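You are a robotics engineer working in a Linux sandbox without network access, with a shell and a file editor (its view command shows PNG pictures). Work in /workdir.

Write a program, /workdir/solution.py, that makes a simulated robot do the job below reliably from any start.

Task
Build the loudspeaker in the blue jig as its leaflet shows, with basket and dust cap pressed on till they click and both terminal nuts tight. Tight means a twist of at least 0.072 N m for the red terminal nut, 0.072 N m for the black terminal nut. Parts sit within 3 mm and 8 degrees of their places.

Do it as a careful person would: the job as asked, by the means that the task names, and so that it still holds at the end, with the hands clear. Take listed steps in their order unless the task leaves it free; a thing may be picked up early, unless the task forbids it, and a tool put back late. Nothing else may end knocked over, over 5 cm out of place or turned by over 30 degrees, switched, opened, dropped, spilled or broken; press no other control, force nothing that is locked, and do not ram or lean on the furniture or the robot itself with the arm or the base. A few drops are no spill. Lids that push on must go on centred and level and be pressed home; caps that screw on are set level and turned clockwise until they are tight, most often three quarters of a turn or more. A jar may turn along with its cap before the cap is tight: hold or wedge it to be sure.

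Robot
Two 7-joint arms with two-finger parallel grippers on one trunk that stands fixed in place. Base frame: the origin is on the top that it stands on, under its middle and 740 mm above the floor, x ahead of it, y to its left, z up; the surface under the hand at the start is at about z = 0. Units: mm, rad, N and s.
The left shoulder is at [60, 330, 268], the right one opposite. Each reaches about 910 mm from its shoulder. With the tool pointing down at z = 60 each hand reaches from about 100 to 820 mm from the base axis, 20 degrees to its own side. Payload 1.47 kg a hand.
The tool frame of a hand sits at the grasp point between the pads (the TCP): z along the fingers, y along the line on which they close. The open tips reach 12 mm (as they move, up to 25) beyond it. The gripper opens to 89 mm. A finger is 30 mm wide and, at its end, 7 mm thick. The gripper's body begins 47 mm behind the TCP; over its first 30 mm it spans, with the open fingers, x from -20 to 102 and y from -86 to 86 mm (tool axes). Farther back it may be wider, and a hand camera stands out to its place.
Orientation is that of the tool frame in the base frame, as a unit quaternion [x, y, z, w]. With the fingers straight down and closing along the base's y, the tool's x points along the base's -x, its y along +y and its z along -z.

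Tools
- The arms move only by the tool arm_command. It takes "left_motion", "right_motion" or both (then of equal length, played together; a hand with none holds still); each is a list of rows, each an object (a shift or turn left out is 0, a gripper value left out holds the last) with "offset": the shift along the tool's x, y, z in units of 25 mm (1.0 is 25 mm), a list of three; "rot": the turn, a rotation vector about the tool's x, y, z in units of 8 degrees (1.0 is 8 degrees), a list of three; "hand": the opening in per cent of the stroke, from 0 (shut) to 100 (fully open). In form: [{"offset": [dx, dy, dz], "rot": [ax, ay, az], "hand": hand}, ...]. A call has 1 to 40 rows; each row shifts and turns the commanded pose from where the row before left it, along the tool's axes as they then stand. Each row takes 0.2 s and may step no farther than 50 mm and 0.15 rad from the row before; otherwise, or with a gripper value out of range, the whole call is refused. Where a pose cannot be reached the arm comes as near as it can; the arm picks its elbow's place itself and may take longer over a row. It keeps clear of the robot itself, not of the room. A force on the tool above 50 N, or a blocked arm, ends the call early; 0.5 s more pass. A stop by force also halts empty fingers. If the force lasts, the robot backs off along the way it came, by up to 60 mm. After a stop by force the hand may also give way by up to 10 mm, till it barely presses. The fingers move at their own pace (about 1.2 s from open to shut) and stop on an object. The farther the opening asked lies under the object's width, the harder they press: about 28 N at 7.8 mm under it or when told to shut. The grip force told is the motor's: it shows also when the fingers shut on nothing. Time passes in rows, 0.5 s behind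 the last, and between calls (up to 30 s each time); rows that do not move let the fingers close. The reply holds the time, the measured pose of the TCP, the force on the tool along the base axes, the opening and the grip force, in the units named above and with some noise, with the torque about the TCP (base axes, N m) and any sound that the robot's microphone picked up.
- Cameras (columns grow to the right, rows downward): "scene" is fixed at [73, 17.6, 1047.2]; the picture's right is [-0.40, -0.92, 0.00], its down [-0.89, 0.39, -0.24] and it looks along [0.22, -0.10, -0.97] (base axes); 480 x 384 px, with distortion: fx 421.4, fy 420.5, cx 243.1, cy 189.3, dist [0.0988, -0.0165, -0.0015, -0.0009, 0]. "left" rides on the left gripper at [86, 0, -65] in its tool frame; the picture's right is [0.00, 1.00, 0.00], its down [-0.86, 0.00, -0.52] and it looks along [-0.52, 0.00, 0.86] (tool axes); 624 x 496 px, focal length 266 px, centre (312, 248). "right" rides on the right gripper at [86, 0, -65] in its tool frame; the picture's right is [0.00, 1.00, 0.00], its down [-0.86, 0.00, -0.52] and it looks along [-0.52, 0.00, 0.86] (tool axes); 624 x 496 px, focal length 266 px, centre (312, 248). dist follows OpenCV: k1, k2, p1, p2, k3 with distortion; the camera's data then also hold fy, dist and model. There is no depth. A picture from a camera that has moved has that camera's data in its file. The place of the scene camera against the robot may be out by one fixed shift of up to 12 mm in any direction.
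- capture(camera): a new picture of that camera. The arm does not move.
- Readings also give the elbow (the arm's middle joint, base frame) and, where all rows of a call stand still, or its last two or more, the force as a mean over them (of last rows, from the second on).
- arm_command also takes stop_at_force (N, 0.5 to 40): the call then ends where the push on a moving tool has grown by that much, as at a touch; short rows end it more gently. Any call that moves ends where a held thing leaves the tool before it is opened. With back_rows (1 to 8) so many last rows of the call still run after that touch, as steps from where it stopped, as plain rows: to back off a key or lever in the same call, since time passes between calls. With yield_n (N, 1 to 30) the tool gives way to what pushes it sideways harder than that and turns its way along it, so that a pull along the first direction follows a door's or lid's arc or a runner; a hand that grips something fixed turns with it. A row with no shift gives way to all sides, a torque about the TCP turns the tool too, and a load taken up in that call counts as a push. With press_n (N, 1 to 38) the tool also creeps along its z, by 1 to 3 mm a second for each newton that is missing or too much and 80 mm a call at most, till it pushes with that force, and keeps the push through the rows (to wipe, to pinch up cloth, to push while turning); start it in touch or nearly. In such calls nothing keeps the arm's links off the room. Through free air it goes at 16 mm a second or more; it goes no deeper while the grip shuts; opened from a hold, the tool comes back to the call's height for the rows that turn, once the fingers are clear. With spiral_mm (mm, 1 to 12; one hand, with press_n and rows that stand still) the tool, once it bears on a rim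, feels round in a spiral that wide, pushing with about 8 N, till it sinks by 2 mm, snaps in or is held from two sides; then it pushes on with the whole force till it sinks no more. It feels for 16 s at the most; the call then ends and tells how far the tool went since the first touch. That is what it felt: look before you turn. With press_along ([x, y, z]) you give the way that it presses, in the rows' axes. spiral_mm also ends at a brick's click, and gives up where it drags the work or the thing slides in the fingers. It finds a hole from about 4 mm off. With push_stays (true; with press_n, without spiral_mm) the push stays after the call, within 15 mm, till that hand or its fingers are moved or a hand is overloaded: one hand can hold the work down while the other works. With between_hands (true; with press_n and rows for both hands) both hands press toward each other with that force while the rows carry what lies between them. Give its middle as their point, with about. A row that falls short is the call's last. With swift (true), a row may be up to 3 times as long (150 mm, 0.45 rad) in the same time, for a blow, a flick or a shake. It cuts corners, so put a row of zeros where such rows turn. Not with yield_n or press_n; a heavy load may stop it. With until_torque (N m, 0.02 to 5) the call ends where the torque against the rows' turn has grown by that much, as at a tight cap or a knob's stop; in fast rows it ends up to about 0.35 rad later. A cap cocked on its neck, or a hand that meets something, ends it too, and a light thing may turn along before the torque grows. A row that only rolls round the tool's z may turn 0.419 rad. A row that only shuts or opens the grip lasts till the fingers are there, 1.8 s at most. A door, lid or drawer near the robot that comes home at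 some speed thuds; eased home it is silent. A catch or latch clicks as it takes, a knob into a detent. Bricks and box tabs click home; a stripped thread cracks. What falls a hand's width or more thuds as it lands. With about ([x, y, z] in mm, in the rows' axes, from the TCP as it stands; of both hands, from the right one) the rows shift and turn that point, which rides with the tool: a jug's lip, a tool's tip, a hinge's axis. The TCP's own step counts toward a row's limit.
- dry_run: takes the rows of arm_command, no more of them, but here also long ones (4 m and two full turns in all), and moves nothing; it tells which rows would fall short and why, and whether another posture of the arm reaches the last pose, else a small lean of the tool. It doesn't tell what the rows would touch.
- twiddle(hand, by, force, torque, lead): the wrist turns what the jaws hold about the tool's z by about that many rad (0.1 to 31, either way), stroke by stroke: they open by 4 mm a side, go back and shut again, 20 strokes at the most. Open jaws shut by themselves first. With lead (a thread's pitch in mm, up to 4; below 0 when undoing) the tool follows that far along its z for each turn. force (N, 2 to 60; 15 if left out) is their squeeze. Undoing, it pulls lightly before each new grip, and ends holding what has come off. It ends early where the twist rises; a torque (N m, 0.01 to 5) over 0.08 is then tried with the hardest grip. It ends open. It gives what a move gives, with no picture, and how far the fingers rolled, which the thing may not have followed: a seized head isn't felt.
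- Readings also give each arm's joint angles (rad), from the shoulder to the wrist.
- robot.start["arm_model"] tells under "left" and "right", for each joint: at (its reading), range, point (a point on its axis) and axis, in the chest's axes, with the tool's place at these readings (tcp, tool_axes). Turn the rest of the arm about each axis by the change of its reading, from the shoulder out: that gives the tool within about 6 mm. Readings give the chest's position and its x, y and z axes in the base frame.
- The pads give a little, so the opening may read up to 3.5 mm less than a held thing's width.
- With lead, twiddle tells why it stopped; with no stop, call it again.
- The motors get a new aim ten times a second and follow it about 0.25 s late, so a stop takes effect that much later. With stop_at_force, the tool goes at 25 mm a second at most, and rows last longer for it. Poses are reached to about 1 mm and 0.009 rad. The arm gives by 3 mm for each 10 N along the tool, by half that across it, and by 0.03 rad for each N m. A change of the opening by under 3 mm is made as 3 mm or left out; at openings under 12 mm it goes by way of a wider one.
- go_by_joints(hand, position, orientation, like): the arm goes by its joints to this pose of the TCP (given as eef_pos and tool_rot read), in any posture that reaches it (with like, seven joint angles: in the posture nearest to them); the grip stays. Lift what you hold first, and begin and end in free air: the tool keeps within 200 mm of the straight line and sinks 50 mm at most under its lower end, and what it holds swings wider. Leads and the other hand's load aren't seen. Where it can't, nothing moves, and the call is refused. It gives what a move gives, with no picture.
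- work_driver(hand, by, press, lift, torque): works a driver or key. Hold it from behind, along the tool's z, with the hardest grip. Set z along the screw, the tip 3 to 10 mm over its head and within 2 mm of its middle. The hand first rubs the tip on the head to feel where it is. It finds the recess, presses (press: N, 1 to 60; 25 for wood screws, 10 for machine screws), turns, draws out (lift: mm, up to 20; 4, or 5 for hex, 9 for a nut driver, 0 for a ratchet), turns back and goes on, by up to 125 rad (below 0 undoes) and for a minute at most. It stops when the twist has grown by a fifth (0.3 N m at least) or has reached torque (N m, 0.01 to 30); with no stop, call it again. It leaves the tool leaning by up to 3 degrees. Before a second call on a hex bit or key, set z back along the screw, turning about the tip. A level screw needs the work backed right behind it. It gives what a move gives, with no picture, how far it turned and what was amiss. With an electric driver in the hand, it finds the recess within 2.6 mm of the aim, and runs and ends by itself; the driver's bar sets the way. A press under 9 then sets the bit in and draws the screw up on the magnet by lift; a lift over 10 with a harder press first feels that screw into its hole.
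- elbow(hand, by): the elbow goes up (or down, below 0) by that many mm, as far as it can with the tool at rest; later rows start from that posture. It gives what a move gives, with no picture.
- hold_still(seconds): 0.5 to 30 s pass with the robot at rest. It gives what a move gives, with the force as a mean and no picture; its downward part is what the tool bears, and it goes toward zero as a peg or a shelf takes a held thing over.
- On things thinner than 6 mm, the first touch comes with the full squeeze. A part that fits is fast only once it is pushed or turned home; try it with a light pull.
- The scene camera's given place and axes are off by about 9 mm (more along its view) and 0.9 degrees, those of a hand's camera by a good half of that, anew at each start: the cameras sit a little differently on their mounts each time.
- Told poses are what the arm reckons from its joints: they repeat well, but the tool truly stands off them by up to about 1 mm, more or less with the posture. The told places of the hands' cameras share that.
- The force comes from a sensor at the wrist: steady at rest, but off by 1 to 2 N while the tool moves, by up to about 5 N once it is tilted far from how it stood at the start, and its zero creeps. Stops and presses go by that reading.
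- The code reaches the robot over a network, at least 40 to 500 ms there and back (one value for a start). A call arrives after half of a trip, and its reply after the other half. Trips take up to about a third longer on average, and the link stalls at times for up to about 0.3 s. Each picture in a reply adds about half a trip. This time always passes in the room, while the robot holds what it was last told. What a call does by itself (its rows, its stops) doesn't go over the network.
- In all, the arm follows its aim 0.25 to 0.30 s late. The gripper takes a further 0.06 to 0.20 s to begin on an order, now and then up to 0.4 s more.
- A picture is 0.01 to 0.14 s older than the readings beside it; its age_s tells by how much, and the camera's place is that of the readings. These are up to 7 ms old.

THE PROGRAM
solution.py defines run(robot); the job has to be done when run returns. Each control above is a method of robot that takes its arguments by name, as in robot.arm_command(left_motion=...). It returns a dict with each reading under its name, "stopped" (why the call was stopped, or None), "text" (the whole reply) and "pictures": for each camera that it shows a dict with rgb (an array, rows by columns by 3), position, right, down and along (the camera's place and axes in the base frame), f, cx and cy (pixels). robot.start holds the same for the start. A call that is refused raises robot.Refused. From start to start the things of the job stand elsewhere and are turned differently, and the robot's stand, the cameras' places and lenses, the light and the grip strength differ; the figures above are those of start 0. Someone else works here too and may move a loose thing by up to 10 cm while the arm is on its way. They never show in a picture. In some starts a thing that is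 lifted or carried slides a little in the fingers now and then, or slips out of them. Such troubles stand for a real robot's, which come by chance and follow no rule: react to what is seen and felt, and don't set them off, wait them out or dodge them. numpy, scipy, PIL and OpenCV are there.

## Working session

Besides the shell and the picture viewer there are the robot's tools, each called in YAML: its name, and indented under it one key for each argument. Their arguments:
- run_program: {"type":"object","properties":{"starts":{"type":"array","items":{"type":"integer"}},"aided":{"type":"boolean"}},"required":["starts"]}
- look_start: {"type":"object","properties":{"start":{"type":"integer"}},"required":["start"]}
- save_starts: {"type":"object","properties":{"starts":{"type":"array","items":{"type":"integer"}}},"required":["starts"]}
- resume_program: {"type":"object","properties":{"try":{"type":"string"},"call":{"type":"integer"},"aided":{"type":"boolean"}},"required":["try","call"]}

Start 0 reads:
t: 0.0
left_eef_pos: [462.6, -5.0, 301.6]
left_tool_rot: [0.0, 1.0, 0.0, 0.0]
left_contact_force: [0.0, 0.0, 0.0]
left_torque: [0.0, 0.0, 0.0]
left_width: 88.9
left_finger_force: 0.2
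left_joint angles: [0.433, 0.159, 0.288, 1.642, -0.045, 1.346, -2.416]
left_elbow: [140.8, 275.9, 548.9]
right_eef_pos: [397.8, -405.2, 284.6]
right_tool_rot: [0.0, 1.0, 0.0, 0.0]
right_contact_force: [0.0, 0.0, 0.0]
right_torque: [0.0, 0.0, 0.0]
right_width: 88.9
right_finger_force: 0.1
right_joint angles: [-1.007, -0.581, 0.627, 2.297, 0.335, 1.346, 2.601]
right_elbow: [19.0, -207.9, 536.1]
chest position: [0.0, 0.1, 268.1]
chest axes: [[1.0, 0.0, 0.0], [0.0, 1.0, 0.0], [0.0, 0.0, 1.0]]
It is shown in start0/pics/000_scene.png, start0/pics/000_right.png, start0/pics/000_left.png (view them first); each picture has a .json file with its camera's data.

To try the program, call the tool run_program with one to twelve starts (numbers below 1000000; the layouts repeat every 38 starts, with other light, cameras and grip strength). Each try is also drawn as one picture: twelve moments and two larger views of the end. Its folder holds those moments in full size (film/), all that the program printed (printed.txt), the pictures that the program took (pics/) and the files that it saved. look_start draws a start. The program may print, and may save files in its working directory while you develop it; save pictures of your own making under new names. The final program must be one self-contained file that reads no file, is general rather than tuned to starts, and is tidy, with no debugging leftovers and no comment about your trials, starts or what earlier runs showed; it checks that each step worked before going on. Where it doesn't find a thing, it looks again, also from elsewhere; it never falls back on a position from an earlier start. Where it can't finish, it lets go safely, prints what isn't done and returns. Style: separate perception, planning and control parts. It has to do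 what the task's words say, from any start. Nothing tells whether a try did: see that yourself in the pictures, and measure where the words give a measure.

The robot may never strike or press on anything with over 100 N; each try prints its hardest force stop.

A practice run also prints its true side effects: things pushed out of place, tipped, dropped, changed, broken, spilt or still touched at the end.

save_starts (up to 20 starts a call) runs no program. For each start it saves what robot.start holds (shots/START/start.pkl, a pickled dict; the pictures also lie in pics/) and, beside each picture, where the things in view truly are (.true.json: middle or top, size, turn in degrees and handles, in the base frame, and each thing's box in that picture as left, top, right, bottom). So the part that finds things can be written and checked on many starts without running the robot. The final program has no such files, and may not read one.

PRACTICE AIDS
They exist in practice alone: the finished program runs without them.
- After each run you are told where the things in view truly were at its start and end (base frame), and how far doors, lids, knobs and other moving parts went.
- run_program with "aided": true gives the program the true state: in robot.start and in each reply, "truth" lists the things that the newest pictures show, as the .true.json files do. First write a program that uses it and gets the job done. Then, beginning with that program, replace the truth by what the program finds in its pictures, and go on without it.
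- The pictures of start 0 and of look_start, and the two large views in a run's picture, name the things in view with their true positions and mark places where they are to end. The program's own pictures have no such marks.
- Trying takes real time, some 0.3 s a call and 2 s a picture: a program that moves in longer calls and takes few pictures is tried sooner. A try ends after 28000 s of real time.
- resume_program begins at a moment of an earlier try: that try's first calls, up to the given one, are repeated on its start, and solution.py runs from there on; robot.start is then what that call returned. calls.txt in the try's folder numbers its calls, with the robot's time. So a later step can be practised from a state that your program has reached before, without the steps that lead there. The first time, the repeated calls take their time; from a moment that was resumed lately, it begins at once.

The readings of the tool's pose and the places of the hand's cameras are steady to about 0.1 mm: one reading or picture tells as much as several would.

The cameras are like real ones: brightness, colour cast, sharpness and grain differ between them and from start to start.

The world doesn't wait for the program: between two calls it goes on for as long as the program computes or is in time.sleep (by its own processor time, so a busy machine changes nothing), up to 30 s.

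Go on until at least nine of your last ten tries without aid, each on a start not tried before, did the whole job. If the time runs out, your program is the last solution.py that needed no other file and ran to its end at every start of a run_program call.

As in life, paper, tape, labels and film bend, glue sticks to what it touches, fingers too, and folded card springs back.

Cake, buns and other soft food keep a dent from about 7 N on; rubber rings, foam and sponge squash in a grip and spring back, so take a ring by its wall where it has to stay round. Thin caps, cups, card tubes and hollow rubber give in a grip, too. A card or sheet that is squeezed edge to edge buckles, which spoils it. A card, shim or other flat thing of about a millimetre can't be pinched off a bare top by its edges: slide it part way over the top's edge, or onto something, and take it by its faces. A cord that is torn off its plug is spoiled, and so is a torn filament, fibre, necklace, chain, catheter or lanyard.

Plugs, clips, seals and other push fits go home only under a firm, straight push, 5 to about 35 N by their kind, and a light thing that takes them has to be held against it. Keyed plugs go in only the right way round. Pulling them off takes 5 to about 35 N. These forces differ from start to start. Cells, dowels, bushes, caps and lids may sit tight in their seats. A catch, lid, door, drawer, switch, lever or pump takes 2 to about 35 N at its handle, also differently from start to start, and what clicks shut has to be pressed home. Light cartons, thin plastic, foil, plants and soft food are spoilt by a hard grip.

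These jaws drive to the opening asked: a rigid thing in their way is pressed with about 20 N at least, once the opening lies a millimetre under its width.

```bash
cd /workdir; ls -laR . | head -50; for f in start0/pics/*.json; do echo $f; cat $f; echo; done; nproc; free -g; python3 -c "import cv2, scipy, numpy; print(cv2.__version__, scipy.__version__, numpy.__version__)"
```

```text
.:
total 16
drwxr-xr-x  4 agent agent 4096 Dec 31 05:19 .
drwxr-xr-x 22 root  root  4096 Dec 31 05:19 ..
drwxr-xr-x  2 agent agent 4096 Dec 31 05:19 pics
drwxr-xr-x  3 agent agent 4096 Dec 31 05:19 start0

./pics:
total 8
drwxr-xr-x 2 agent agent 4096 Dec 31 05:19 .
drwxr-xr-x 4 agent agent 4096 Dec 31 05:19 ..

./start0:
total 12
drwxr-xr-x 3 agent agent 4096 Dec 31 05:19 .
drwxr-xr-x 4 agent agent 4096 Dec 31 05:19 ..
drwxr-xr-x 2 agent agent 4096 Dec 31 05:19 pics

./start0/pics:
total 1076
drwxr-xr-x 2 agent agent   4096 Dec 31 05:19 .
drwxr-xr-x 3 agent agent   4096 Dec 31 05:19 ..
-rw-r--r-- 1 agent agent    193 Jan  1  1970 000_left.json
-rw-r--r-- 1 agent agent 403433 Jan  1  1970 000_left.png
-rw-r--r-- 1 agent agent    191 Jan  1  1970 000_right.json
-rw-r--r-- 1 agent agent 403879 Jan  1  1970 000_right.png
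-rw-r--r-- 1 agent agent    273 Jan  1  1970 000_scene.json
-rw-r--r-- 1 agent agent 268600 Jan  1  1970 000_scene.png
start0/pics/000_left.json
{"position": [376.6, -4.9, 366.4], "right": [0.0012, 1.0, -0.0009], "down": [0.8557, -0.0006, 0.5173], "along": [0.5173, -0.0014, -0.8557], "f": 266.4, "cx": 312.0, "cy": 248.0, "age_s": 0.125}
start0/pics/000_right.json
{"position": [312.2, -405.2, 348.7], "right": [0.0009, 1.0, -0.0015], "down": [0.8555, 0.0, 0.5177], "along": [0.5177, -0.0017, -0.8555], "f": 266.4, "cx": 312.0, "cy": 248.0, "age_s": 0.107}
start0/pics/000_scene.json
{"position": [73.0, 17.6, 1047.2], "right": [-0.3999, -0.9166, 0.0], "down": [-0.8895, 0.388, -0.2413], "along": [0.2211, -0.0965, -0.9705], "f": 421.4, "cx": 243.1, "cy": 189.3, "fy": 420.5, "dist": [0.0988, -0.0165, -0.0015, -0.0009, 0], "model": "radial", "age_s": 0.13}
2
               total        used        free      shared  buff/cache   available
Mem:               3           0           3           0           0           3
Swap:              0           0           0
4.12.0 1.16.1 2.3.5
```

View /workdir/start0/pics/000_scene.png

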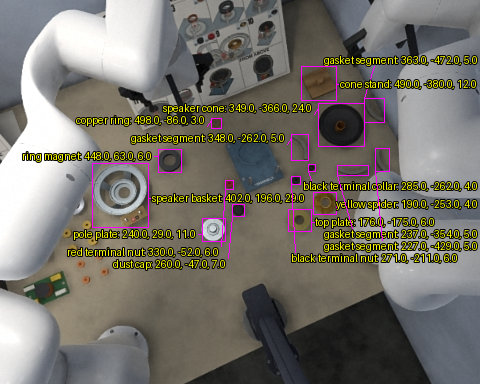

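View /workdir/start0/pics/000_right.png

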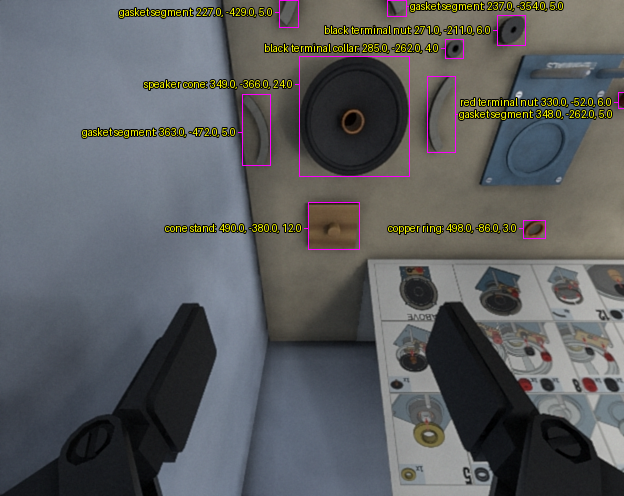

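View /workdir/start0/pics/000_left.png

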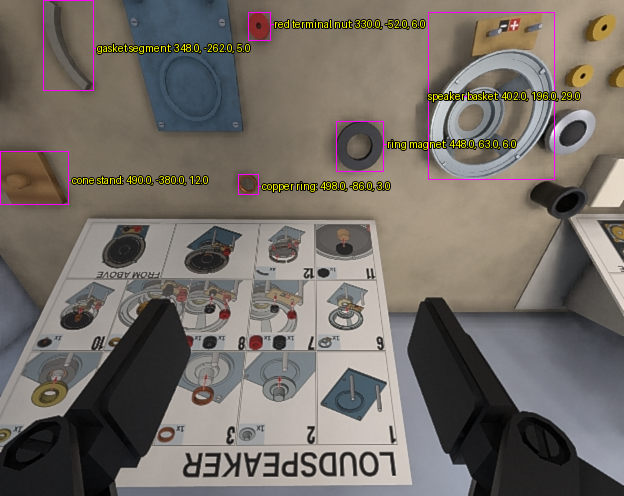

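save_starts:
  starts: [0,1,2,3,4,5,6,7,8,9,10,11,12,13,14,15,16,17,18,19]

```text
shots/0: start.pkl, pics/000_scene.true.json, pics/000_right.true.json, pics/000_left.true.json
shots/1: start.pkl, pics/000_scene.true.json, pics/000_right.true.json, pics/000_left.true.json
shots/2: start.pkl, pics/000_scene.true.json, pics/000_right.true.json, pics/000_left.true.json
shots/3: start.pkl, pics/000_scene.true.json, pics/000_right.true.json, pics/000_left.true.json
shots/4: start.pkl, pics/000_scene.true.json, pics/000_right.true.json, pics/000_left.true.json
shots/5: start.pkl, pics/000_scene.true.json, pics/000_right.true.json, pics/000_left.true.json
shots/6: start.pkl, pics/000_scene.true.json, pics/000_right.true.json, pics/000_left.true.json
shots/7: start.pkl, pics/000_scene.true.json, pics/000_right.true.json, pics/000_left.true.json
shots/8: start.pkl, pics/000_scene.true.json, pics/000_right.true.json, pics/000_left.true.json
shots/9: start.pkl, pics/000_scene.true.json, pics/000_right.true.json, pics/000_left.true.json
shots/10: start.pkl, pics/000_scene.true.json, pics/000_right.true.json, pics/000_left.true.json
shots/11: start.pkl, pics/000_scene.true.json, pics/000_right.true.json, pics/000_left.true.json
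shots/12: start.pkl, pics/000_scene.true.json, pics/000_right.true.json, pics/000_left.true.json
shots/13: start.pkl, pics/000_scene.true.json, pics/000_right.true.json, pics/000_left.true.json
shots/14: start.pkl, pics/000_scene.true.json, pics/000_right.true.json, pics/000_left.true.json
shots/15: start.pkl, pics/000_scene.true.json, pics/000_right.true.json, pics/000_left.true.json
shots/16: start.pkl, pics/000_scene.true.json, pics/000_right.true.json, pics/000_left.true.json
shots/17: start.pkl, pics/000_scene.true.json, pics/000_right.true.json, pics/000_left.true.json
shots/18: start.pkl, pics/000_scene.true.json, pics/000_right.true.json, pics/000_left.true.json
shots/19: start.pkl, pics/000_scene.true.json, pics/000_right.true.json, pics/000_left.true.json
```

look_start:
  start: 1

```text
t: 0.0
left_eef_pos: [383.3, 79.6, 372.8]
left_tool_rot: [0.0, 1.0, -0.001, 0.001]
left_contact_force: [0.0, 0.0, 0.0]
left_torque: [0.0, 0.0, 0.0]
left_width: 89.0
left_finger_force: 0.1
left_joint angles: [0.693, -0.225, -0.03, 1.864, -0.007, 1.501, -2.477]
left_elbow: [49.8, 339.9, 565.2]
right_eef_pos: [333.9, -205.2, 269.6]
right_tool_rot: [0.0, 1.0, 0.001, 0.001]
right_contact_force: [0.0, 0.0, 0.0]
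right_torque: [0.0, 0.0, 0.0]
right_width: 89.0
right_finger_force: 0.1
right_joint angles: [0.333, -0.616, 0.075, 2.468, 0.045, 1.286, -2.759]
right_elbow: [-61.1, -368.1, 536.9]
chest position: [0.0, 0.1, 267.9]
chest axes: [[1.0, 0.0004, 0.0], [-0.0004, 1.0, 0.0], [0.0, 0.0, 1.0]]
pictures: runs/002_start1/pics/000_scene.png, runs/002_start1/pics/000_right.png, runs/002_start1/pics/000_left.png
```

save_starts:
  starts: [20,21,22,23,24,25,26,27,28,29,30,31,32,33,34,35,36,37]

```text
shots/20: start.pkl, pics/000_scene.true.json, pics/000_right.true.json, pics/000_left.true.json
shots/21: start.pkl, pics/000_scene.true.json, pics/000_right.true.json, pics/000_left.true.json
shots/22: start.pkl, pics/000_scene.true.json, pics/000_right.true.json, pics/000_left.true.json
shots/23: start.pkl, pics/000_scene.true.json, pics/000_right.true.json, pics/000_left.true.json
shots/24: start.pkl, pics/000_scene.true.json, pics/000_right.true.json, pics/000_left.true.json
shots/25: start.pkl, pics/000_scene.true.json, pics/000_right.true.json, pics/000_left.true.json
shots/26: start.pkl, pics/000_scene.true.json, pics/000_right.true.json, pics/000_left.true.json
shots/27: start.pkl, pics/000_scene.true.json, pics/000_right.true.json, pics/000_left.true.json
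shots/28: start.pkl, pics/000_scene.true.json, pics/000_right.true.json, pics/000_left.true.json
shots/29: start.pkl, pics/000_scene.true.json, pics/000_right.true.json, pics/000_left.true.json
shots/30: start.pkl, pics/000_scene.true.json, pics/000_right.true.json, pics/000_left.true.json
shots/31: start.pkl, pics/000_scene.true.json, pics/000_right.true.json, pics/000_left.true.json
shots/32: start.pkl, pics/000_scene.true.json, pics/000_right.true.json, pics/000_left.true.json
shots/33: start.pkl, pics/000_scene.true.json, pics/000_right.true.json, pics/000_left.true.json
shots/34: start.pkl, pics/000_scene.true.json, pics/000_right.true.json, pics/000_left.true.json
shots/35: start.pkl, pics/000_scene.true.json, pics/000_right.true.json, pics/000_left.true.json
shots/36: start.pkl, pics/000_scene.true.json, pics/000_right.true.json, pics/000_left.true.json
shots/37: start.pkl, pics/000_scene.true.json, pics/000_right.true.json, pics/000_left.true.json
```

```bash
cd /workdir; ls shots/0 shots/0/pics; python3 - <<'E'
import json,pickle
for c in ['scene','left','right']:
    d=json.load(open(f'shots/0/pics/000_{c}.true.json'))
    print(c, type(d))
    if isinstance(d,dict):
        for k,v in d.items():
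            if isinstance(v,list):
                print(k)
                for x in v: print('  ',x)
            else: print(k,v)
    else:
        for x in d: print(x)
s=pickle.load(open('shots/0/start.pkl','rb'))
for k,v in s.items():
    if k!='pictures': print(k,v)
for k,v in s['pictures'].items(): print(k,{a:(b if a!='rgb' else b.shape) for a,b in v.items()})
E
```

```text
shots/0:
pics
start.pkl

shots/0/pics:
000_left.json
000_left.png
000_left.true.json
000_right.json
000_right.png
000_right.true.json
000_scene.json
000_scene.png
000_scene.true.json
scene <class 'dict'>
time_s 0.0
things
   {'name': 'pole plate', 'centre': [240.0, 29.0, 11.0], 'size': [56.0, 56.0, 22.0], 'yaw': 51.0, 'tilt': 0, 'foot_top_z': [0.0, 22.0], 'box': [202, 218, 225, 241]}
   {'name': 'copper ring', 'centre': [498.0, -86.0, 3.0], 'size': [26.0, 26.0, 6.0], 'yaw': 72.0, 'tilt': 0, 'foot_top_z': [0.0, 6.0], 'box': [211, 118, 221, 128]}
   {'name': 'ring magnet', 'centre': [448.0, 63.0, 6.0], 'size': [58.0, 58.0, 12.0], 'yaw': -177.0, 'tilt': 0, 'foot_top_z': [0.0, 12.0], 'box': [158, 149, 181, 172]}
   {'name': 'top plate', 'centre': [176.0, -175.0, 6.0], 'size': [54.0, 54.0, 11.0], 'yaw': 107.0, 'tilt': 0, 'foot_top_z': [0.0, 11.0], 'box': [288, 209, 311, 231]}
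   {'name': 'black terminal collar', 'centre': [285.0, -262.0, 4.0], 'size': [15.0, 15.0, 8.0], 'yaw': 87.0, 'tilt': 0, 'foot_top_z': [0.0, 8.0], 'box': [308, 164, 315, 171]}
   {'name': 'yellow spider', 'centre': [190.0, -253.0, 4.0], 'size': [58.0, 58.0, 8.0], 'yaw': 1.0, 'tilt': 0, 'foot_top_z': [0.0, 8.0], 'box': [313, 192, 336, 214]}
   {'name': 'speaker cone', 'centre': [349.0, -366.0, 24.0], 'size': [112.0, 112.0, 48.0], 'yaw': 25.0, 'tilt': 0, 'foot_top_z': [0.0, 48.0], 'box': [318, 103, 364, 146]}
   {'name': 'gasket segment', 'centre': [363.0, -472.0, 5.0], 'size': [78.0, 22.0, 9.0], 'yaw': 7.0, 'tilt': 0, 'foot_top_z': [0.0, 9.0], 'box': [364, 98, 384, 122]}
   {'name': 'gasket segment', 'centre': [237.0, -354.0, 5.0], 'size': [78.0, 22.0, 9.0], 'yaw': 70.0, 'tilt': 0, 'foot_top_z': [0.0, 9.0], 'box': [337, 165, 368, 175]}
   {'name': 'gasket segment', 'centre': [227.0, -429.0, 5.0], 'size': [78.0, 22.0, 9.0], 'yaw': -1.0, 'tilt': 0, 'foot_top_z': [0.0, 9.0], 'box': [375, 148, 389, 171]}
   {'name': 'gasket segment', 'centre': [348.0, -262.0, 5.0], 'size': [78.0, 22.0, 9.0], 'yaw': -176.0, 'tilt': 0, 'foot_top_z': [0.0, 9.0], 'box': [291, 134, 308, 160]}
   {'name': 'speaker basket', 'centre': [402.0, 196.0, 29.0], 'size': [128.0, 154.0, 57.0], 'yaw': -84.0, 'tilt': 0, 'foot_top_z': [0.0, 57.0], 'box': [92, 163, 148, 227]}
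   {'name': 'red terminal nut', 'centre': [330.0, -52.0, 6.0], 'size': [21.0, 21.0, 12.0], 'yaw': 47.0, 'tilt': 0, 'foot_top_z': [0.0, 12.0], 'box': [225, 180, 233, 189]}
   {'name': 'black terminal nut', 'centre': [271.0, -211.0, 6.0], 'size': [21.0, 21.0, 12.0], 'yaw': -49.0, 'tilt': 0, 'foot_top_z': [0.0, 12.0], 'box': [291, 176, 300, 184]}
   {'name': 'dust cap', 'centre': [260.0, -47.0, 7.0], 'size': [30.0, 30.0, 14.0], 'yaw': -137.0, 'tilt': 0, 'foot_top_z': [0.0, 14.0], 'box': [232, 204, 244, 216]}
   {'name': 'cone stand', 'centre': [490.0, -380.0, 12.0], 'size': [70.0, 70.0, 24.0], 'yaw': -90.0, 'tilt': 0, 'foot_top_z': [0.0, 24.0], 'box': [301, 66, 336, 100]}
left <class 'dict'>
time_s 0.0
things
   {'name': 'pole plate', 'centre': [240.0, 29.0, 11.0], 'size': [56.0, 56.0, 22.0], 'yaw': 51.0, 'tilt': 0, 'foot_top_z': [0.0, 22.0]}
   {'name': 'copper ring', 'centre': [498.0, -86.0, 3.0], 'size': [26.0, 26.0, 6.0], 'yaw': 72.0, 'tilt': 0, 'foot_top_z': [0.0, 6.0], 'box': [238, 174, 258, 194]}
   {'name': 'ring magnet', 'centre': [448.0, 63.0, 6.0], 'size': [58.0, 58.0, 12.0], 'yaw': -177.0, 'tilt': 0, 'foot_top_z': [0.0, 12.0], 'box': [336, 121, 383, 171]}
   {'name': 'top plate', 'centre': [176.0, -175.0, 6.0], 'size': [54.0, 54.0, 11.0], 'yaw': 107.0, 'tilt': 0, 'foot_top_z': [0.0, 11.0]}
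   {'name': 'black terminal collar', 'centre': [285.0, -262.0, 4.0], 'size': [15.0, 15.0, 8.0], 'yaw': 87.0, 'tilt': 0, 'foot_top_z': [0.0, 8.0]}
   {'name': 'yellow spider', 'centre': [190.0, -253.0, 4.0], 'size': [58.0, 58.0, 8.0], 'yaw': 1.0, 'tilt': 0, 'foot_top_z': [0.0, 8.0]}
   {'name': 'speaker cone', 'centre': [349.0, -366.0, 24.0], 'size': [112.0, 112.0, 48.0], 'yaw': 25.0, 'tilt': 0, 'foot_top_z': [0.0, 48.0]}
   {'name': 'gasket segment', 'centre': [363.0, -472.0, 5.0], 'size': [78.0, 22.0, 9.0], 'yaw': 7.0, 'tilt': 0, 'foot_top_z': [0.0, 9.0]}
   {'name': 'gasket segment', 'centre': [237.0, -354.0, 5.0], 'size': [78.0, 22.0, 9.0], 'yaw': 70.0, 'tilt': 0, 'foot_top_z': [0.0, 9.0]}
   {'name': 'gasket segment', 'centre': [227.0, -429.0, 5.0], 'size': [78.0, 22.0, 9.0], 'yaw': -1.0, 'tilt': 0, 'foot_top_z': [0.0, 9.0]}
   {'name': 'gasket segment', 'centre': [348.0, -262.0, 5.0], 'size': [78.0, 22.0, 9.0], 'yaw': -176.0, 'tilt': 0, 'foot_top_z': [0.0, 9.0], 'box': [43, 0, 93, 90]}
   {'name': 'speaker basket', 'centre': [402.0, 196.0, 29.0], 'size': [128.0, 154.0, 57.0], 'yaw': -84.0, 'tilt': 0, 'foot_top_z': [0.0, 57.0], 'box': [428, 12, 554, 179]}
   {'name': 'red terminal nut', 'centre': [330.0, -52.0, 6.0], 'size': [21.0, 21.0, 12.0], 'yaw': 47.0, 'tilt': 0, 'foot_top_z': [0.0, 12.0], 'box': [248, 12, 270, 40]}
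   {'name': 'black terminal nut', 'centre': [271.0, -211.0, 6.0], 'size': [21.0, 21.0, 12.0], 'yaw': -49.0, 'tilt': 0, 'foot_top_z': [0.0, 12.0]}
   {'name': 'dust cap', 'centre': [260.0, -47.0, 7.0], 'size': [30.0, 30.0, 14.0], 'yaw': -137.0, 'tilt': 0, 'foot_top_z': [0.0, 14.0]}
   {'name': 'cone stand', 'centre': [490.0, -380.0, 12.0], 'size': [70.0, 70.0, 24.0], 'yaw': -90.0, 'tilt': 0, 'foot_top_z': [0.0, 24.0], 'box': [0, 151, 68, 204]}
right <class 'dict'>
time_s 0.0
things
   {'name': 'pole plate', 'centre': [240.0, 29.0, 11.0], 'size': [56.0, 56.0, 22.0], 'yaw': 51.0, 'tilt': 0, 'foot_top_z': [0.0, 22.0]}
   {'name': 'copper ring', 'centre': [498.0, -86.0, 3.0], 'size': [26.0, 26.0, 6.0], 'yaw': 72.0, 'tilt': 0, 'foot_top_z': [0.0, 6.0], 'box': [523, 220, 545, 238]}
   {'name': 'ring magnet', 'centre': [448.0, 63.0, 6.0], 'size': [58.0, 58.0, 12.0], 'yaw': -177.0, 'tilt': 0, 'foot_top_z': [0.0, 12.0]}
   {'name': 'top plate', 'centre': [176.0, -175.0, 6.0], 'size': [54.0, 54.0, 11.0], 'yaw': 107.0, 'tilt': 0, 'foot_top_z': [0.0, 11.0]}
   {'name': 'black terminal collar', 'centre': [285.0, -262.0, 4.0], 'size': [15.0, 15.0, 8.0], 'yaw': 87.0, 'tilt': 0, 'foot_top_z': [0.0, 8.0], 'box': [445, 39, 463, 58]}
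   {'name': 'yellow spider', 'centre': [190.0, -253.0, 4.0], 'size': [58.0, 58.0, 8.0], 'yaw': 1.0, 'tilt': 0, 'foot_top_z': [0.0, 8.0]}
   {'name': 'speaker cone', 'centre': [349.0, -366.0, 24.0], 'size': [112.0, 112.0, 48.0], 'yaw': 25.0, 'tilt': 0, 'foot_top_z': [0.0, 48.0], 'box': [299, 56, 409, 176]}
   {'name': 'gasket segment', 'centre': [363.0, -472.0, 5.0], 'size': [78.0, 22.0, 9.0], 'yaw': 7.0, 'tilt': 0, 'foot_top_z': [0.0, 9.0], 'box': [242, 94, 270, 165]}
   {'name': 'gasket segment', 'centre': [237.0, -354.0, 5.0], 'size': [78.0, 22.0, 9.0], 'yaw': 70.0, 'tilt': 0, 'foot_top_z': [0.0, 9.0], 'box': [387, 0, 406, 16]}
   {'name': 'gasket segment', 'centre': [227.0, -429.0, 5.0], 'size': [78.0, 22.0, 9.0], 'yaw': -1.0, 'tilt': 0, 'foot_top_z': [0.0, 9.0], 'box': [279, 0, 298, 27]}
   {'name': 'gasket segment', 'centre': [348.0, -262.0, 5.0], 'size': [78.0, 22.0, 9.0], 'yaw': -176.0, 'tilt': 0, 'foot_top_z': [0.0, 9.0], 'box': [427, 76, 455, 152]}
   {'name': 'speaker basket', 'centre': [402.0, 196.0, 29.0], 'size': [128.0, 154.0, 57.0], 'yaw': -84.0, 'tilt': 0, 'foot_top_z': [0.0, 57.0]}
   {'name': 'red terminal nut', 'centre': [330.0, -52.0, 6.0], 'size': [21.0, 21.0, 12.0], 'yaw': 47.0, 'tilt': 0, 'foot_top_z': [0.0, 12.0], 'box': [618, 92, 624, 108]}
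   {'name': 'black terminal nut', 'centre': [271.0, -211.0, 6.0], 'size': [21.0, 21.0, 12.0], 'yaw': -49.0, 'tilt': 0, 'foot_top_z': [0.0, 12.0], 'box': [497, 15, 525, 45]}
   {'name': 'dust cap', 'centre': [260.0, -47.0, 7.0], 'size': [30.0, 30.0, 14.0], 'yaw': -137.0, 'tilt': 0, 'foot_top_z': [0.0, 14.0]}
   {'name': 'cone stand', 'centre': [490.0, -380.0, 12.0], 'size': [70.0, 70.0, 24.0], 'yaw': -90.0, 'tilt': 0, 'foot_top_z': [0.0, 24.0], 'box': [308, 202, 359, 249]}
stopped None
text t: 0.0
left_eef_pos: [462.6, -5.0, 301.6]
left_tool_rot: [0.0, 1.0, 0.0, 0.0]
left_contact_force: [0.0, 0.0, 0.0]
left_torque: [0.0, 0.0, 0.0]
left_width: 88.9
left_finger_force: 0.2
left_joint angles: [0.433, 0.159, 0.288, 1.642, -0.045, 1.346, -2.416]
left_elbow: [140.8, 275.9, 548.9]
right_eef_pos: [397.8, -405.2, 284.6]
right_tool_rot: [0.0, 1.0, 0.0, 0.0]
right_contact_force: [0.0, 0.0, 0.0]
right_torque: [0.0, 0.0, 0.0]
right_width: 88.9
right_finger_force: 0.1
right_joint angles: [-1.007, -0.581, 0.627, 2.297, 0.335, 1.346, 2.601]
right_elbow: [19.0, -207.9, 536.1]
chest position: [0.0, 0.1, 268.1]
chest axes: [[1.0, 0.0, 0.0], [0.0, 1.0, 0.0], [0.0, 0.0, 1.0]]
t 0.0
left_eef_pos [462.6, -5.0, 301.6]
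left_tool_rot [0.0, 1.0, 0.0, 0.0]
left_contact_force [0.0, 0.0, 0.0]
left_torque [0.0, 0.0, 0.0]
left_width 88.9
left_finger_force 0.2
left_joint angles [0.433, 0.159, 0.288, 1.642, -0.045, 1.346, -2.416]
left_elbow [140.8, 275.9, 548.9]
right_eef_pos [397.8, -405.2, 284.6]
right_tool_rot [0.0, 1.0, 0.0, 0.0]
right_contact_force [0.0, 0.0, 0.0]
right_torque [0.0, 0.0, 0.0]
right_width 88.9
right_finger_force 0.1
right_joint angles [-1.007, -0.581, 0.627, 2.297, 0.335, 1.346, 2.601]
right_elbow [19.0, -207.9, 536.1]
chest position [0.0, 0.1, 268.1]
chest axes [[1.0, 0.0, 0.0], [0.0, 1.0, 0.0], [0.0, 0.0, 1.0]]
arm_model {'left': {'at': [0.43249, 0.1597, 0.28728, 1.64253, -0.04625, 1.34617, -2.41484], 'range': [[-3.05433, 3.05433], [-2.02458, 2.05949], [-3.05433, 3.05433], [-0.05236, 3.15905], [-3.05433, 3.05433], [-1.65806, 3.10669], [-3.05433, 3.05433]], 'point': [[60.0, 330.0, 0.0], [60.0, 330.0, 0.0], [102.3, 310.5, 289.3], [141.2, 276.1, 281.3], [406.0, 45.5, 280.4], [406.0, 45.5, 280.4], [462.8, -5.0, 183.4]], 'axis': [[0.0, 0.0, -1.0], [0.4192, 0.9079, 0.0], [-0.1443, 0.0666, -0.9873], [0.6561, 0.7534, -0.0451], [-0.7285, 0.6477, 0.2229], [0.6645, 0.7473, 0.0], [0.0002, -0.0001, 1.0]], 'slides': [False, False, False, False, False, False, False], 'tcp': [462.7, -5.0, 33.6], 'tool_axes': [[-1.0, 0.0, 0.0002], [0.0, 1.0, 0.0001], [-0.0002, 0.0001, -1.0]]}, 'right': {'at': [-1.00653, -0.5805, 0.62605, 2.29685, 0.33563, 1.34565, 2.60089], 'range': [[-3.05433, 3.05433], [-2.02458, 2.05949], [-3.05433, 3.05433], [-0.05236, 3.15905], [-3.05433, 3.05433], [-1.65806, 3.10669], [-3.05433, 3.05433]], 'point': [[60.0, -330.0, 0.0], [60.0, -330.0, 0.0], [-25.9, -194.2, 245.0], [19.1, -207.8, 268.4], [332.5, -366.1, 263.4], [332.5, -366.1, 263.4], [397.7, -405.2, 166.4]], 'axis':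 [[0.0, 0.0, 1.0], [0.845, 0.5348, 0.0], [-0.2933, 0.4634, 0.8362], [0.4227, 0.8474, -0.3214], [0.836, -0.5015, -0.2228], [0.5144, 0.8576, -0.0003], [0.0002, -0.0005, -1.0]], 'slides': [False, False, False, False, False, False, False], 'tcp': [397.7, -405.3, 16.6], 'tool_axes': [[-1.0, -0.0005, -0.0002], [-0.0005, 1.0, -0.0005], [0.0002, -0.0005, -1.0]]}}
scene {'position': array([  73. ,   17.6, 1047.2]), 'right': array([-0.3999, -0.9166,  0.    ]), 'down': array([-0.8895,  0.388 , -0.2413]), 'along': array([ 0.2211, -0.0965, -0.9705]), 'f': 421.4, 'cx': 243.1, 'cy': 189.3, 'fy': 420.5, 'dist': array([ 0.0988, -0.0165, -0.0015, -0.0009,  0.    ]), 'model': 'radial', 'age_s': 0.13, 'rgb': (384, 480, 3)}
right {'position': array([ 312.2, -405.2,  348.7]), 'right': array([ 9.0e-04,  1.0e+00, -1.5e-03]), 'down': array([0.8555, 0.    , 0.5177]), 'along': array([ 0.5177, -0.0017, -0.8555]), 'f': 266.4, 'cx': 312.0, 'cy': 248.0, 'age_s': 0.107, 'rgb': (496, 624, 3)}
left {'position': array([376.6,  -4.9, 366.4]), 'right': array([ 1.2e-03,  1.0e+00, -9.0e-04]), 'down': array([ 8.557e-01, -6.000e-04,  5.173e-01]), 'along': array([ 0.5173, -0.0014, -0.8557]), 'f': 266.4, 'cx': 312.0, 'cy': 248.0, 'age_s': 0.125, 'rgb': (496, 624, 3)}
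```

```bash
cd /workdir; python3 - <<'E'
import json,pickle,numpy as np,cv2
from collections import Counter
for i in range(38):
    d=json.load(open(f'shots/{i}/pics/000_scene.true.json'))
    s=pickle.load(open(f'shots/{i}/start.pkl','rb'))
    print(i,s['left_eef_pos'],s['right_eef_pos'],s['chest position'],s['pictures']['scene']['position'], s['pictures']['left']['f'],s['pictures']['right']['f'])
    print('   ',' '.join(f"{t['name'].replace('terminal ','').replace('speaker ','').replace(' segment','').replace(' ','_')}({t['centre'][0]:.0f},{t['centre'][1]:.0f},{t['foot_top_z'][0]:.0f})" for t in d['things']))
E
```

```text
0 [462.6, -5.0, 301.6] [397.8, -405.2, 284.6] [0.0, 0.1, 268.1] [  73.    17.6 1047.2] 266.4 266.4
    pole_plate(240,29,0) copper_ring(498,-86,0) ring_magnet(448,63,0) top_plate(176,-175,0) black_collar(285,-262,0) yellow_spider(190,-253,0) cone(349,-366,0) gasket(363,-472,0) gasket(237,-354,0) gasket(227,-429,0) gasket(348,-262,0) basket(402,196,0) red_nut(330,-52,0) black_nut(271,-211,0) dust_cap(260,-47,0) cone_stand(490,-380,0)
1 [383.3, 79.6, 372.8] [333.9, -205.2, 269.6] [0.0, 0.1, 267.9] [ -12.6   60.8 1376.1] 266.4 266.4
    pole_plate(215,104,0) copper_ring(332,225,0) ring_magnet(405,224,0) top_plate(209,223,0) red_collar(284,-221,0) black_collar(457,-88,0) yellow_spider(220,-15,0) cone(341,-330,0) gasket(211,-306,0) gasket(318,-422,0) gasket(263,-295,0) gasket(393,-281,0) basket(393,40,0) red_nut(118,-158,0) black_nut(268,-462,0) dust_cap(384,-215,0)
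2 [462.8, -12.9, 368.4] [315.8, -430.4, 286.0] [0.2, -0.0, 268.0] [-217.1  378.4  673.5] 266.4 266.4
    pole_plate(156,-130,0) copper_ring(471,-254,0) ring_magnet(127,-21,0) top_plate(459,-385,0) red_collar(386,-428,0) black_collar(496,-295,0) yellow_spider(274,-399,0) cone(439,-534,0) gasket(284,-493,0) gasket(198,-276,0) gasket(310,-548,0) basket(448,29,0) red_nut(239,-147,0) black_nut(510,-203,0) dust_cap(347,-358,0) cone_stand(490,-480,0)
3 [319.0, -33.2, 376.0] [152.4, -609.0, 284.3] [0.1, -0.1, 267.8] [  76.8 -209.2 1076.8] 266.4 266.4
    pole_plate(262,-225,0) ring_magnet(402,-173,0) top_plate(198,-317,0) red_collar(402,-577,0) black_collar(514,-458,0) yellow_spider(435,-475,0) cone(166,-551,0) gasket(425,-670,0) gasket(217,-609,0) gasket(458,-409,0) gasket(320,-560,0) basket(341,-4,0) red_nut(172,-423,0) black_nut(332,-417,0) dust_cap(500,-272,0) brass_thumb_nut(330,105,0)
4 [318.8, 26.7, 376.0] [356.9, -294.4, 366.0] [-0.0, 0.2, 267.9] [  48.2  -53.4 1061.3] 266.4 266.4
    pole_plate(280,-32,0) copper_ring(221,-234,0) ring_magnet(259,203,0) top_plate(476,-256,0) red_collar(378,15,0) black_collar(544,-452,0) yellow_spider(391,-246,0) cone(282,-406,0) gasket(114,-223,0) gasket(302,-279,0) gasket(221,-146,0) basket(417,195,0) red_nut(560,-404,0) black_nut(453,-74,0) dust_cap(490,-145,0) cone_stand(490,-380,0)
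5 [384.2, 75.2, 325.4] [361.0, -289.8, 351.8] [0.0, -0.0, 268.0] [ 144.1 -130.8 1012.9] 266.4 266.4
    copper_ring(214,58,0) ring_magnet(222,133,0) top_plate(187,-19,0) red_collar(362,-348,0) black_collar(255,-119,0) yellow_spider(413,-259,0) cone(391,-226,-34) gasket(167,-161,0) gasket(467,-42,0) gasket(213,-428,0) gasket(280,-292,0) basket(355,145,0) red_nut(334,-395,0) black_nut(343,-42,0) dust_cap(255,-63,0) loudleaflet(641,-74,0)
6 [462.8, -2.8, 357.1] [65.4, -622.9, 321.2] [0.2, 0.0, 268.0] [-363.4  682.7 1462.2] 266.4 266.4
    pole_plate(102,-186,0) copper_ring(420,-256,0) ring_magnet(234,-180,0) top_plate(289,-9,0) red_collar(243,-268,0) black_collar(379,-622,0) yellow_spider(109,-648,0) cone(71,-515,0) gasket(250,-587,0) gasket(567,-679,0) gasket(166,-487,0) gasket(421,-328,0) basket(397,-157,0) red_nut(181,-329,0) black_nut(364,-517,0) dust_cap(316,-634,0)
7 [384.8, -73.9, 332.7] [340.8, -426.2, 339.9] [-0.0, 0.1, 267.9] [ 36.4 -28.4 999.9] 266.4 266.4
    pole_plate(244,-74,0) copper_ring(227,-142,0) ring_magnet(263,134,0) top_plate(94,-234,0) red_collar(174,-428,0) black_collar(431,-112,0) yellow_spider(165,-361,0) cone(314,-352,0) gasket(433,-318,0) gasket(203,-264,0) gasket(351,-368,0) basket(413,40,0) red_nut(340,-81,0) black_nut(409,-227,0) dust_cap(149,-68,0) loudleaflet(589,-185,0)
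8 [461.6, -31.7, 322.7] [400.5, -501.0, 302.9] [-0.1, 0.1, 268.1] [-72.  279.  947.7] 266.4 266.4
    pole_plate(181,-247,0) copper_ring(457,-92,0) ring_magnet(171,-149,0) top_plate(360,-74,0) red_collar(322,-460,0) black_collar(295,-115,0) yellow_spider(164,-460,0) cone(418,-335,0) gasket(249,-476,0) gasket(346,-538,0) gasket(469,-325,0) gasket(511,-550,0) basket(377,83,0) red_nut(256,-145,0) black_nut(281,-393,0) dust_cap(480,-217,0)
9 [388.9, -41.5, 325.8] [276.0, -371.5, 307.0] [-0.1, 0.1, 267.9] [-191.4  305.1  863.8] 266.4 266.4
    pole_plate(183,26,0) copper_ring(425,-56,0) ring_magnet(305,152,0) top_plate(208,-125,0) red_collar(297,-90,0) black_collar(571,-485,0) yellow_spider(469,-231,0) cone(202,-287,0) gasket(307,-392,0) gasket(150,-497,0) gasket(389,-476,0) gasket(283,-471,0) basket(451,66,0) red_nut(306,29,0) black_nut(408,-359,0) dust_cap(486,-325,0)
10 [317.7, -41.5, 376.3] [66.5, -623.4, 307.0] [0.0, -0.1, 268.1] [-368.5  584.4  831.7] 266.4 266.4
    pole_plate(253,-250,0) copper_ring(286,-344,0) ring_magnet(353,-280,0) top_plate(146,-222,0) red_collar(434,-266,0) black_collar(345,-773,0) yellow_spider(445,-587,0) cone(328,-693,9) gasket(134,-456,0) gasket(114,-678,0) gasket(323,-688,0) gasket(538,-755,0) basket(397,-100,0) red_nut(104,-547,0) black_nut(238,-397,0) dust_cap(501,-458,0)
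11 [390.0, -36.0, 285.5] [375.6, -400.0, 361.4] [0.3, -0.1, 268.0] [ 76.4 667.7 470.8] 266.4 266.4
    pole_plate(482,-100,0) copper_ring(302,251,0) ring_magnet(289,-31,0) top_plate(435,-8,0) red_collar(343,68,0) black_collar(449,-201,0) yellow_spider(171,-455,0) cone(281,-238,0) gasket(187,-367,0) gasket(298,-367,0) gasket(407,-431,0) basket(500,189,0) red_nut(208,91,0) black_nut(196,-52,0) dust_cap(599,-372,0) loudleaflet(639,-111,0)
12 [462.0, -12.8, 320.0] [391.6, -416.4, 288.3] [-0.1, -0.1, 268.0] [-248.   381.   677.1] 266.4 266.4
    pole_plate(125,-151,0) copper_ring(474,-129,0) top_plate(374,-34,0) red_collar(486,-186,0) black_collar(240,-26,0) yellow_spider(261,-247,0) cone(360,-408,0) gasket(218,-469,0) gasket(312,-525,0) gasket(192,-343,0) basket(449,110,0) red_nut(322,-314,0) black_nut(436,-307,0) dust_cap(454,-247,0) cone_stand(490,-430,0) loudleaflet(649,-143,0)
13 [388.4, 49.8, 296.0] [478.8, -398.3, 330.0] [-0.0, -0.0, 268.0] [ 130.2  -87.9 1038.8] 266.4 266.4
    pole_plate(135,-163,0) copper_ring(512,-13,0) ring_magnet(339,206,0) top_plate(201,145,0) red_collar(315,-30,0) black_collar(243,-81,0) yellow_spider(452,-36,0) cone(229,-378,0) gasket(492,-245,0) gasket(208,-277,0) gasket(375,-361,0) gasket(493,-151,0) basket(434,87,0) red_nut(269,75,0) black_nut(283,-232,0) dust_cap(435,-278,0)
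14 [319.6, -25.2, 375.5] [66.6, -623.9, 284.5] [0.2, 0.1, 268.1] [  88.2 -339.2 1036.1] 266.4 266.4
    pole_plate(191,-289,0) copper_ring(404,-20,0) ring_magnet(254,-187,0) top_plate(206,-543,0) red_collar(306,-577,0) black_collar(369,-284,0) yellow_spider(70,-532,0) cone(365,-342,6) gasket(2,-450,0) gasket(352,-644,0) gasket(363,-502,0) gasket(441,-371,0) basket(400,-188,0) red_nut(109,-448,0) black_nut(275,-504,0) dust_cap(215,-609,0)
15 [389.2, -46.5, 298.9] [66.1, -623.8, 314.4] [-0.1, 0.0, 268.0] [  59.1 -312.6 1080.8] 266.4 266.4
    pole_plate(365,-309,0) copper_ring(143,-458,0) ring_magnet(195,-319,0) top_plate(217,-181,0) red_collar(459,-345,0) black_collar(364,-752,0) yellow_spider(226,-501,0) cone(308,-670,-45) gasket(178,-604,0) gasket(57,-576,0) gasket(462,-435,0) gasket(422,-689,0) basket(394,-129,0) red_nut(321,-553,0) black_nut(292,-635,0) dust_cap(418,-543,0)
16 [489.8, 5.4, 300.0] [386.7, -382.6, 293.3] [-0.0, 0.1, 267.9] [ 46.9 275.9 786.8] 266.4 266.4
    pole_plate(485,-144,0) copper_ring(174,-259,0) ring_magnet(212,-53,0) top_plate(304,-103,0) red_collar(318,-571,0) black_collar(507,-334,0) yellow_spider(171,-166,0) cone(197,-473,0) gasket(319,-505,0) gasket(447,-377,0) gasket(333,-376,0) basket(443,8,0) red_nut(470,-220,0) black_nut(179,-333,0) dust_cap(384,-142,0) cone_stand(490,-480,0)
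17 [462.3, 22.5, 341.9] [426.8, -336.8, 268.6] [0.2, 0.1, 268.0] [ 66.1 686.  487.7] 266.4 266.4
    pole_plate(146,-30,0) copper_ring(270,68,0) ring_magnet(264,231,0) top_plate(226,-155,0) red_collar(234,-269,0) black_collar(428,-444,0) yellow_spider(451,-44,0) cone(278,-434,0) gasket(148,-243,0) gasket(373,-258,0) gasket(182,-342,0) gasket(208,-433,0) basket(388,91,0) red_nut(312,-327,0) black_nut(283,-259,0) dust_cap(452,-235,0)
18 [386.7, 62.4, 311.9] [474.7, -460.5, 292.2] [-0.1, -0.0, 268.0] [ 108.7 -116.  1075.1] 266.4 266.4
    pole_plate(167,25,0) copper_ring(100,-170,0) ring_magnet(301,82,0) top_plate(392,-56,0) red_collar(460,-349,0) black_collar(558,-487,0) yellow_spider(417,-152,0) cone(324,-391,0) gasket(181,-207,0) gasket(212,-361,0) gasket(412,-524,0) basket(500,93,0) red_nut(319,-142,0) black_nut(208,-87,0) dust_cap(506,-206,0) cone_stand(490,-480,0)
19 [389.2, -46.7, 309.4] [66.0, -623.6, 353.2] [0.0, 0.2, 268.0] [ 126.2 -371.2 1043.1] 266.4 266.4
    pole_plate(476,-373,0) copper_ring(242,-185,0) ring_magnet(200,-287,0) red_collar(479,-541,0) black_collar(378,-642,0) yellow_spider(358,-581,0) cone(162,-557,0) gasket(377,-704,0) gasket(267,-720,0) gasket(163,-455,0) gasket(193,-719,0) basket(417,-108,0) red_nut(361,-256,0) black_nut(289,-274,0) dust_cap(379,-320,0) dome_tweeter(430,15,0)
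20 [386.4, 63.1, 323.6] [384.2, -257.7, 267.1] [0.0, -0.1, 268.0] [173.7 730.  348.3] 266.4 266.4
    pole_plate(427,238,0) copper_ring(342,-231,0) ring_magnet(247,163,0) top_plate(247,-37,0) red_collar(266,-105,0) black_collar(158,-379,0) yellow_spider(492,-260,0) cone(451,-137,0) gasket(246,-447,0) gasket(331,-306,0) gasket(240,-337,0) gasket(346,-424,0) basket(393,71,0) red_nut(484,-163,0) black_nut(510,-11,0) dust_cap(343,-41,0)
21 [384.1, -72.6, 373.3] [400.2, -439.9, 317.7] [-0.2, -0.0, 267.9] [-101.1  252.2  811.8] 266.4 266.4
    pole_plate(179,-192,0) copper_ring(311,-322,0) ring_magnet(297,-22,0) top_plate(373,76,0) red_collar(368,-328,0) black_collar(270,-122,0) yellow_spider(443,-393,0) cone(395,-222,6) gasket(336,-459,0) gasket(506,-291,0) gasket(204,-404,0) basket(536,77,0) red_nut(255,-308,0) black_nut(207,-312,0) cone_stand(490,-480,0) loudleaflet(648,-252,0)
22 [385.3, -72.0, 348.3] [347.2, -471.1, 288.6] [0.1, 0.0, 268.1] [-275.1  404.2  738. ] 266.4 266.4
    pole_plate(78,-150,0) copper_ring(248,-151,0) ring_magnet(172,-40,0) top_plate(334,-129,0) black_collar(251,-551,0) yellow_spider(248,-289,0) cone(366,-426,0) gasket(413,-311,0) gasket(226,-381,0) gasket(485,-237,0) gasket(164,-317,0) basket(420,23,0) red_nut(268,-34,0) dust_cap(612,-524,0) cone_stand(490,-480,0) loudleaflet(639,-235,0)
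23 [385.2, -71.0, 368.6] [440.3, -499.0, 322.7] [-0.1, 0.0, 268.1] [-184.5  298.   754.6] 266.4 266.4
    pole_plate(104,-127,0) copper_ring(171,-137,0) ring_magnet(156,-218,0) top_plate(226,128,0) black_collar(308,-535,0) yellow_spider(179,-415,0) cone(451,-188,0) gasket(262,-397,0) gasket(443,-349,0) gasket(237,-284,0) gasket(452,-415,0) basket(421,29,0) red_nut(335,-342,0) dust_cap(246,-187,0) cone_stand(490,-480,0) loudleaflet(639,-235,0)
24 [490.7, -15.6, 296.5] [416.0, -453.5, 376.0] [0.0, -0.1, 268.1] [-62.6 293.2 893.9] 266.4 266.4
    pole_plate(332,-44,0) copper_ring(232,61,0) ring_magnet(171,139,0) top_plate(261,-349,0) red_collar(425,-271,0) black_collar(316,-280,0) yellow_spider(159,-177,0) cone(372,-473,-38) gasket(168,-248,0) gasket(56,-244,0) gasket(457,-200,0) basket(435,133,0) red_nut(255,-73,0) black_nut(270,-423,0) dust_cap(435,-55,0) loudleaflet(589,-185,0)
25 [385.5, -70.3, 344.1] [66.0, -623.6, 281.2] [-0.1, -0.1, 268.0] [ 102.3 -656.  1003.8] 266.4 266.4
    pole_plate(313,-297,0) copper_ring(202,-213,0) ring_magnet(397,-73,0) top_plate(187,-382,0) red_collar(210,-660,0) black_collar(504,-448,0) yellow_spider(161,-495,0) cone(384,-436,-32) gasket(296,-651,0) gasket(290,-555,0) gasket(384,-688,0) gasket(96,-628,0) basket(451,-210,0) red_nut(304,-772,0) black_nut(211,-591,0) dust_cap(397,-323,0)
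26 [463.1, -2.6, 370.7] [343.4, -491.0, 341.4] [-0.1, -0.1, 268.1] [-233.3  338.8  727.7] 266.4 266.4
    pole_plate(93,-157,0) copper_ring(304,2,0) ring_magnet(226,-83,0) top_plate(172,-258,0) red_collar(509,-118,0) black_collar(367,-329,0) yellow_spider(434,-81,0) cone(401,-164,-45) gasket(261,-274,0) gasket(349,-407,0) gasket(161,-349,0) gasket(406,-495,0) basket(499,83,0) red_nut(464,-319,0) black_nut(330,-527,0) dust_cap(234,-463,0)
27 [374.9, 113.0, 331.1] [406.1, -221.8, 311.9] [0.0, 0.0, 267.9] [ -70.8   42.1 1071.3] 266.4 266.4
    pole_plate(321,67,0) copper_ring(401,-41,0) ring_magnet(323,233,0) top_plate(172,107,0) red_collar(315,-405,0) black_collar(150,-157,0) yellow_spider(147,-95,0) cone(205,-308,0) gasket(365,-284,0) gasket(456,-263,0) gasket(391,-366,0) gasket(506,-445,0) basket(457,87,0) red_nut(257,-3,0) black_nut(226,-182,0) dust_cap(481,-114,0)
28 [462.5, -16.0, 274.4] [386.5, -305.1, 322.0] [-0.1, -0.1, 267.9] [-6.0000e-01 -1.8900e+01  1.1193e+03] 266.4 266.4
    pole_plate(221,208,0) copper_ring(244,116,0) ring_magnet(446,140,0) top_plate(163,-49,0) red_collar(474,-164,0) black_collar(317,39,0) yellow_spider(356,-253,0) cone(254,-382,0) gasket(166,-157,0) gasket(615,-456,0) gasket(405,-436,0) gasket(257,-300,0) basket(426,-12,0) red_nut(249,-84,0) black_nut(618,-374,0) dust_cap(250,-137,0)
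29 [317.1, -47.2, 369.3] [306.6, -472.1, 301.6] [0.1, 0.1, 267.9] [ 109.4  -73.3 1092. ] 266.4 266.4
    pole_plate(400,-120,0) copper_ring(326,-98,0) ring_magnet(185,82,0) top_plate(248,-106,0) black_collar(329,-464,0) yellow_spider(412,-321,0) cone(386,-367,-47) gasket(207,-401,0) gasket(188,-296,0) gasket(477,-553,0) gasket(117,-449,0) basket(451,73,0) red_nut(144,-208,0) black_nut(507,-310,0) dust_cap(272,-413,0) cone_stand(490,-480,0)
30 [462.2, 5.4, 343.8] [386.4, -405.1, 376.2] [-0.0, -0.1, 268.0] [-139.6  266.9  928.2] 266.4 266.4
    pole_plate(218,-15,0) copper_ring(166,-274,0) ring_magnet(238,100,0) top_plate(218,206,0) red_collar(59,-157,0) black_collar(96,-97,0) yellow_spider(277,-379,0) cone(478,-420,0) gasket(150,-402,0) gasket(383,-463,0) gasket(385,-212,0) basket(367,95,0) red_nut(320,-31,0) black_nut(231,-285,0) dust_cap(272,-228,0) loudleaflet(539,-135,0)
31 [462.9, -5.1, 371.5] [395.0, -406.2, 292.4] [-0.0, -0.0, 268.0] [ -48.5   15.6 1056.9] 266.4 266.4
    pole_plate(126,-105,0) copper_ring(358,-36,0) ring_magnet(215,171,0) top_plate(239,-22,0) red_collar(233,-347,0) black_collar(348,-153,0) yellow_spider(311,-249,0) cone(314,-432,0) gasket(389,-232,0) gasket(113,-207,0) gasket(398,-462,0) basket(367,95,0) black_nut(2,-74,0) dust_cap(196,-252,0) cone_stand(390,-380,0) loudleaflet(546,-152,0)
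32 [389.5, -41.6, 297.8] [152.7, -608.7, 310.7] [-0.1, -0.1, 268.1] [112.3 -50.8 996.5] 266.4 266.4
    pole_plate(178,-467,0) copper_ring(361,-202,0) ring_magnet(119,-146,0) top_plate(295,-93,0) red_collar(253,-325,0) black_collar(114,-227,0) yellow_spider(482,-230,0) cone(365,-588,9) gasket(362,-601,0) gasket(382,-450,0) gasket(284,-482,0) gasket(123,-554,0) basket(562,-22,0) red_nut(407,-247,0) black_nut(263,-282,0) dust_cap(493,-473,0)
33 [462.8, -17.4, 314.8] [394.0, -505.8, 312.4] [0.1, 0.0, 268.0] [-173.1  289.1  789.6] 266.4 266.4
    pole_plate(331,-75,0) copper_ring(340,104,0) ring_magnet(140,-156,0) top_plate(272,70,0) red_collar(263,-463,0) black_collar(213,-93,0) yellow_spider(320,-384,0) cone(370,-293,-36) gasket(182,-280,0) gasket(170,-484,0) gasket(387,-489,0) gasket(345,-570,0) basket(467,-5,0) red_nut(474,-565,0) black_nut(334,-487,0) dust_cap(245,-173,0)
34 [462.9, -1.6, 360.8] [153.2, -608.3, 279.9] [-0.0, -0.1, 267.9] [  83.   -77.6 1029.4] 266.4 266.4
    pole_plate(251,-266,0) copper_ring(345,-231,0) ring_magnet(166,11,0) top_plate(86,-157,0) red_collar(182,-252,0) black_collar(107,-471,0) yellow_spider(173,-464,0) cone(368,-510,0) gasket(252,-595,0) gasket(148,-646,0) gasket(388,-475,0) gasket(484,-390,0) basket(381,-113,0) red_nut(262,-389,0) black_nut(506,-285,0) dust_cap(332,-660,0)
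35 [316.3, -51.1, 375.8] [262.4, -381.1, 274.5] [0.0, 0.0, 268.1] [  94.6 -208.1 1099.9] 266.4 266.4
    pole_plate(152,-73,0) copper_ring(313,112,0) ring_magnet(306,-3,0) top_plate(226,34,0) red_collar(495,-68,0) black_collar(507,-254,0) yellow_spider(216,-403,0) cone(324,-387,0) gasket(254,-170,0) gasket(154,-210,0) gasket(421,-288,0) gasket(386,-378,0) basket(457,79,0) red_nut(479,-143,0) black_nut(439,-232,0) dust_cap(553,-454,0)
36 [462.7, -0.5, 355.6] [152.9, -608.6, 270.5] [-0.2, -0.0, 267.9] [ 42.8 258.9 865.3] 266.4 266.4
    pole_plate(208,-353,0) copper_ring(304,35,0) ring_magnet(165,-169,0) top_plate(494,-432,0) red_collar(172,-421,0) black_collar(303,-240,0) yellow_spider(391,-468,0) cone(252,-474,9) gasket(256,-480,0) gasket(599,-572,0) gasket(384,-619,0) gasket(77,-505,0) basket(437,-163,0) red_nut(455,-289,0) black_nut(253,-624,0) dust_cap(307,-612,0)
37 [381.9, 85.7, 288.2] [399.1, -234.1, 307.1] [0.0, -0.1, 268.0] [ -13.3   18.9 1004.4] 266.4 266.4
    pole_plate(209,57,0) copper_ring(336,79,0) ring_magnet(220,164,0) top_plate(310,218,0) red_collar(463,-26,0) black_collar(391,-26,0) yellow_spider(225,-92,0) cone(359,-427,0) gasket(219,-326,0) gasket(189,-235,0) gasket(413,-289,0) gasket(488,-144,0) basket(466,97,0) red_nut(307,23,0) black_nut(327,-257,0) dust_cap(354,-207,0)
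```

```bash
cd /workdir; mkdir -p v; python3 - <<'E'
import json,pickle,numpy as np,cv2
ims=[]
for i in range(38):
    s=pickle.load(open(f'shots/{i}/start.pkl','rb'))
    im=s['pictures']['scene']['rgb'][:,:,::-1].copy()
    cv2.putText(im,str(i),(5,20),0,0.7,(0,255,255),2)
    ims.append(im)
for k in range(3):
    r=ims[k*12:k*12+12]
    cv2.imwrite(f'v/sc{k}.jpg',np.vstack([np.hstack(r[j*4:j*4+4]) for j in range(3)]))
E
```

```text
(no output)
```

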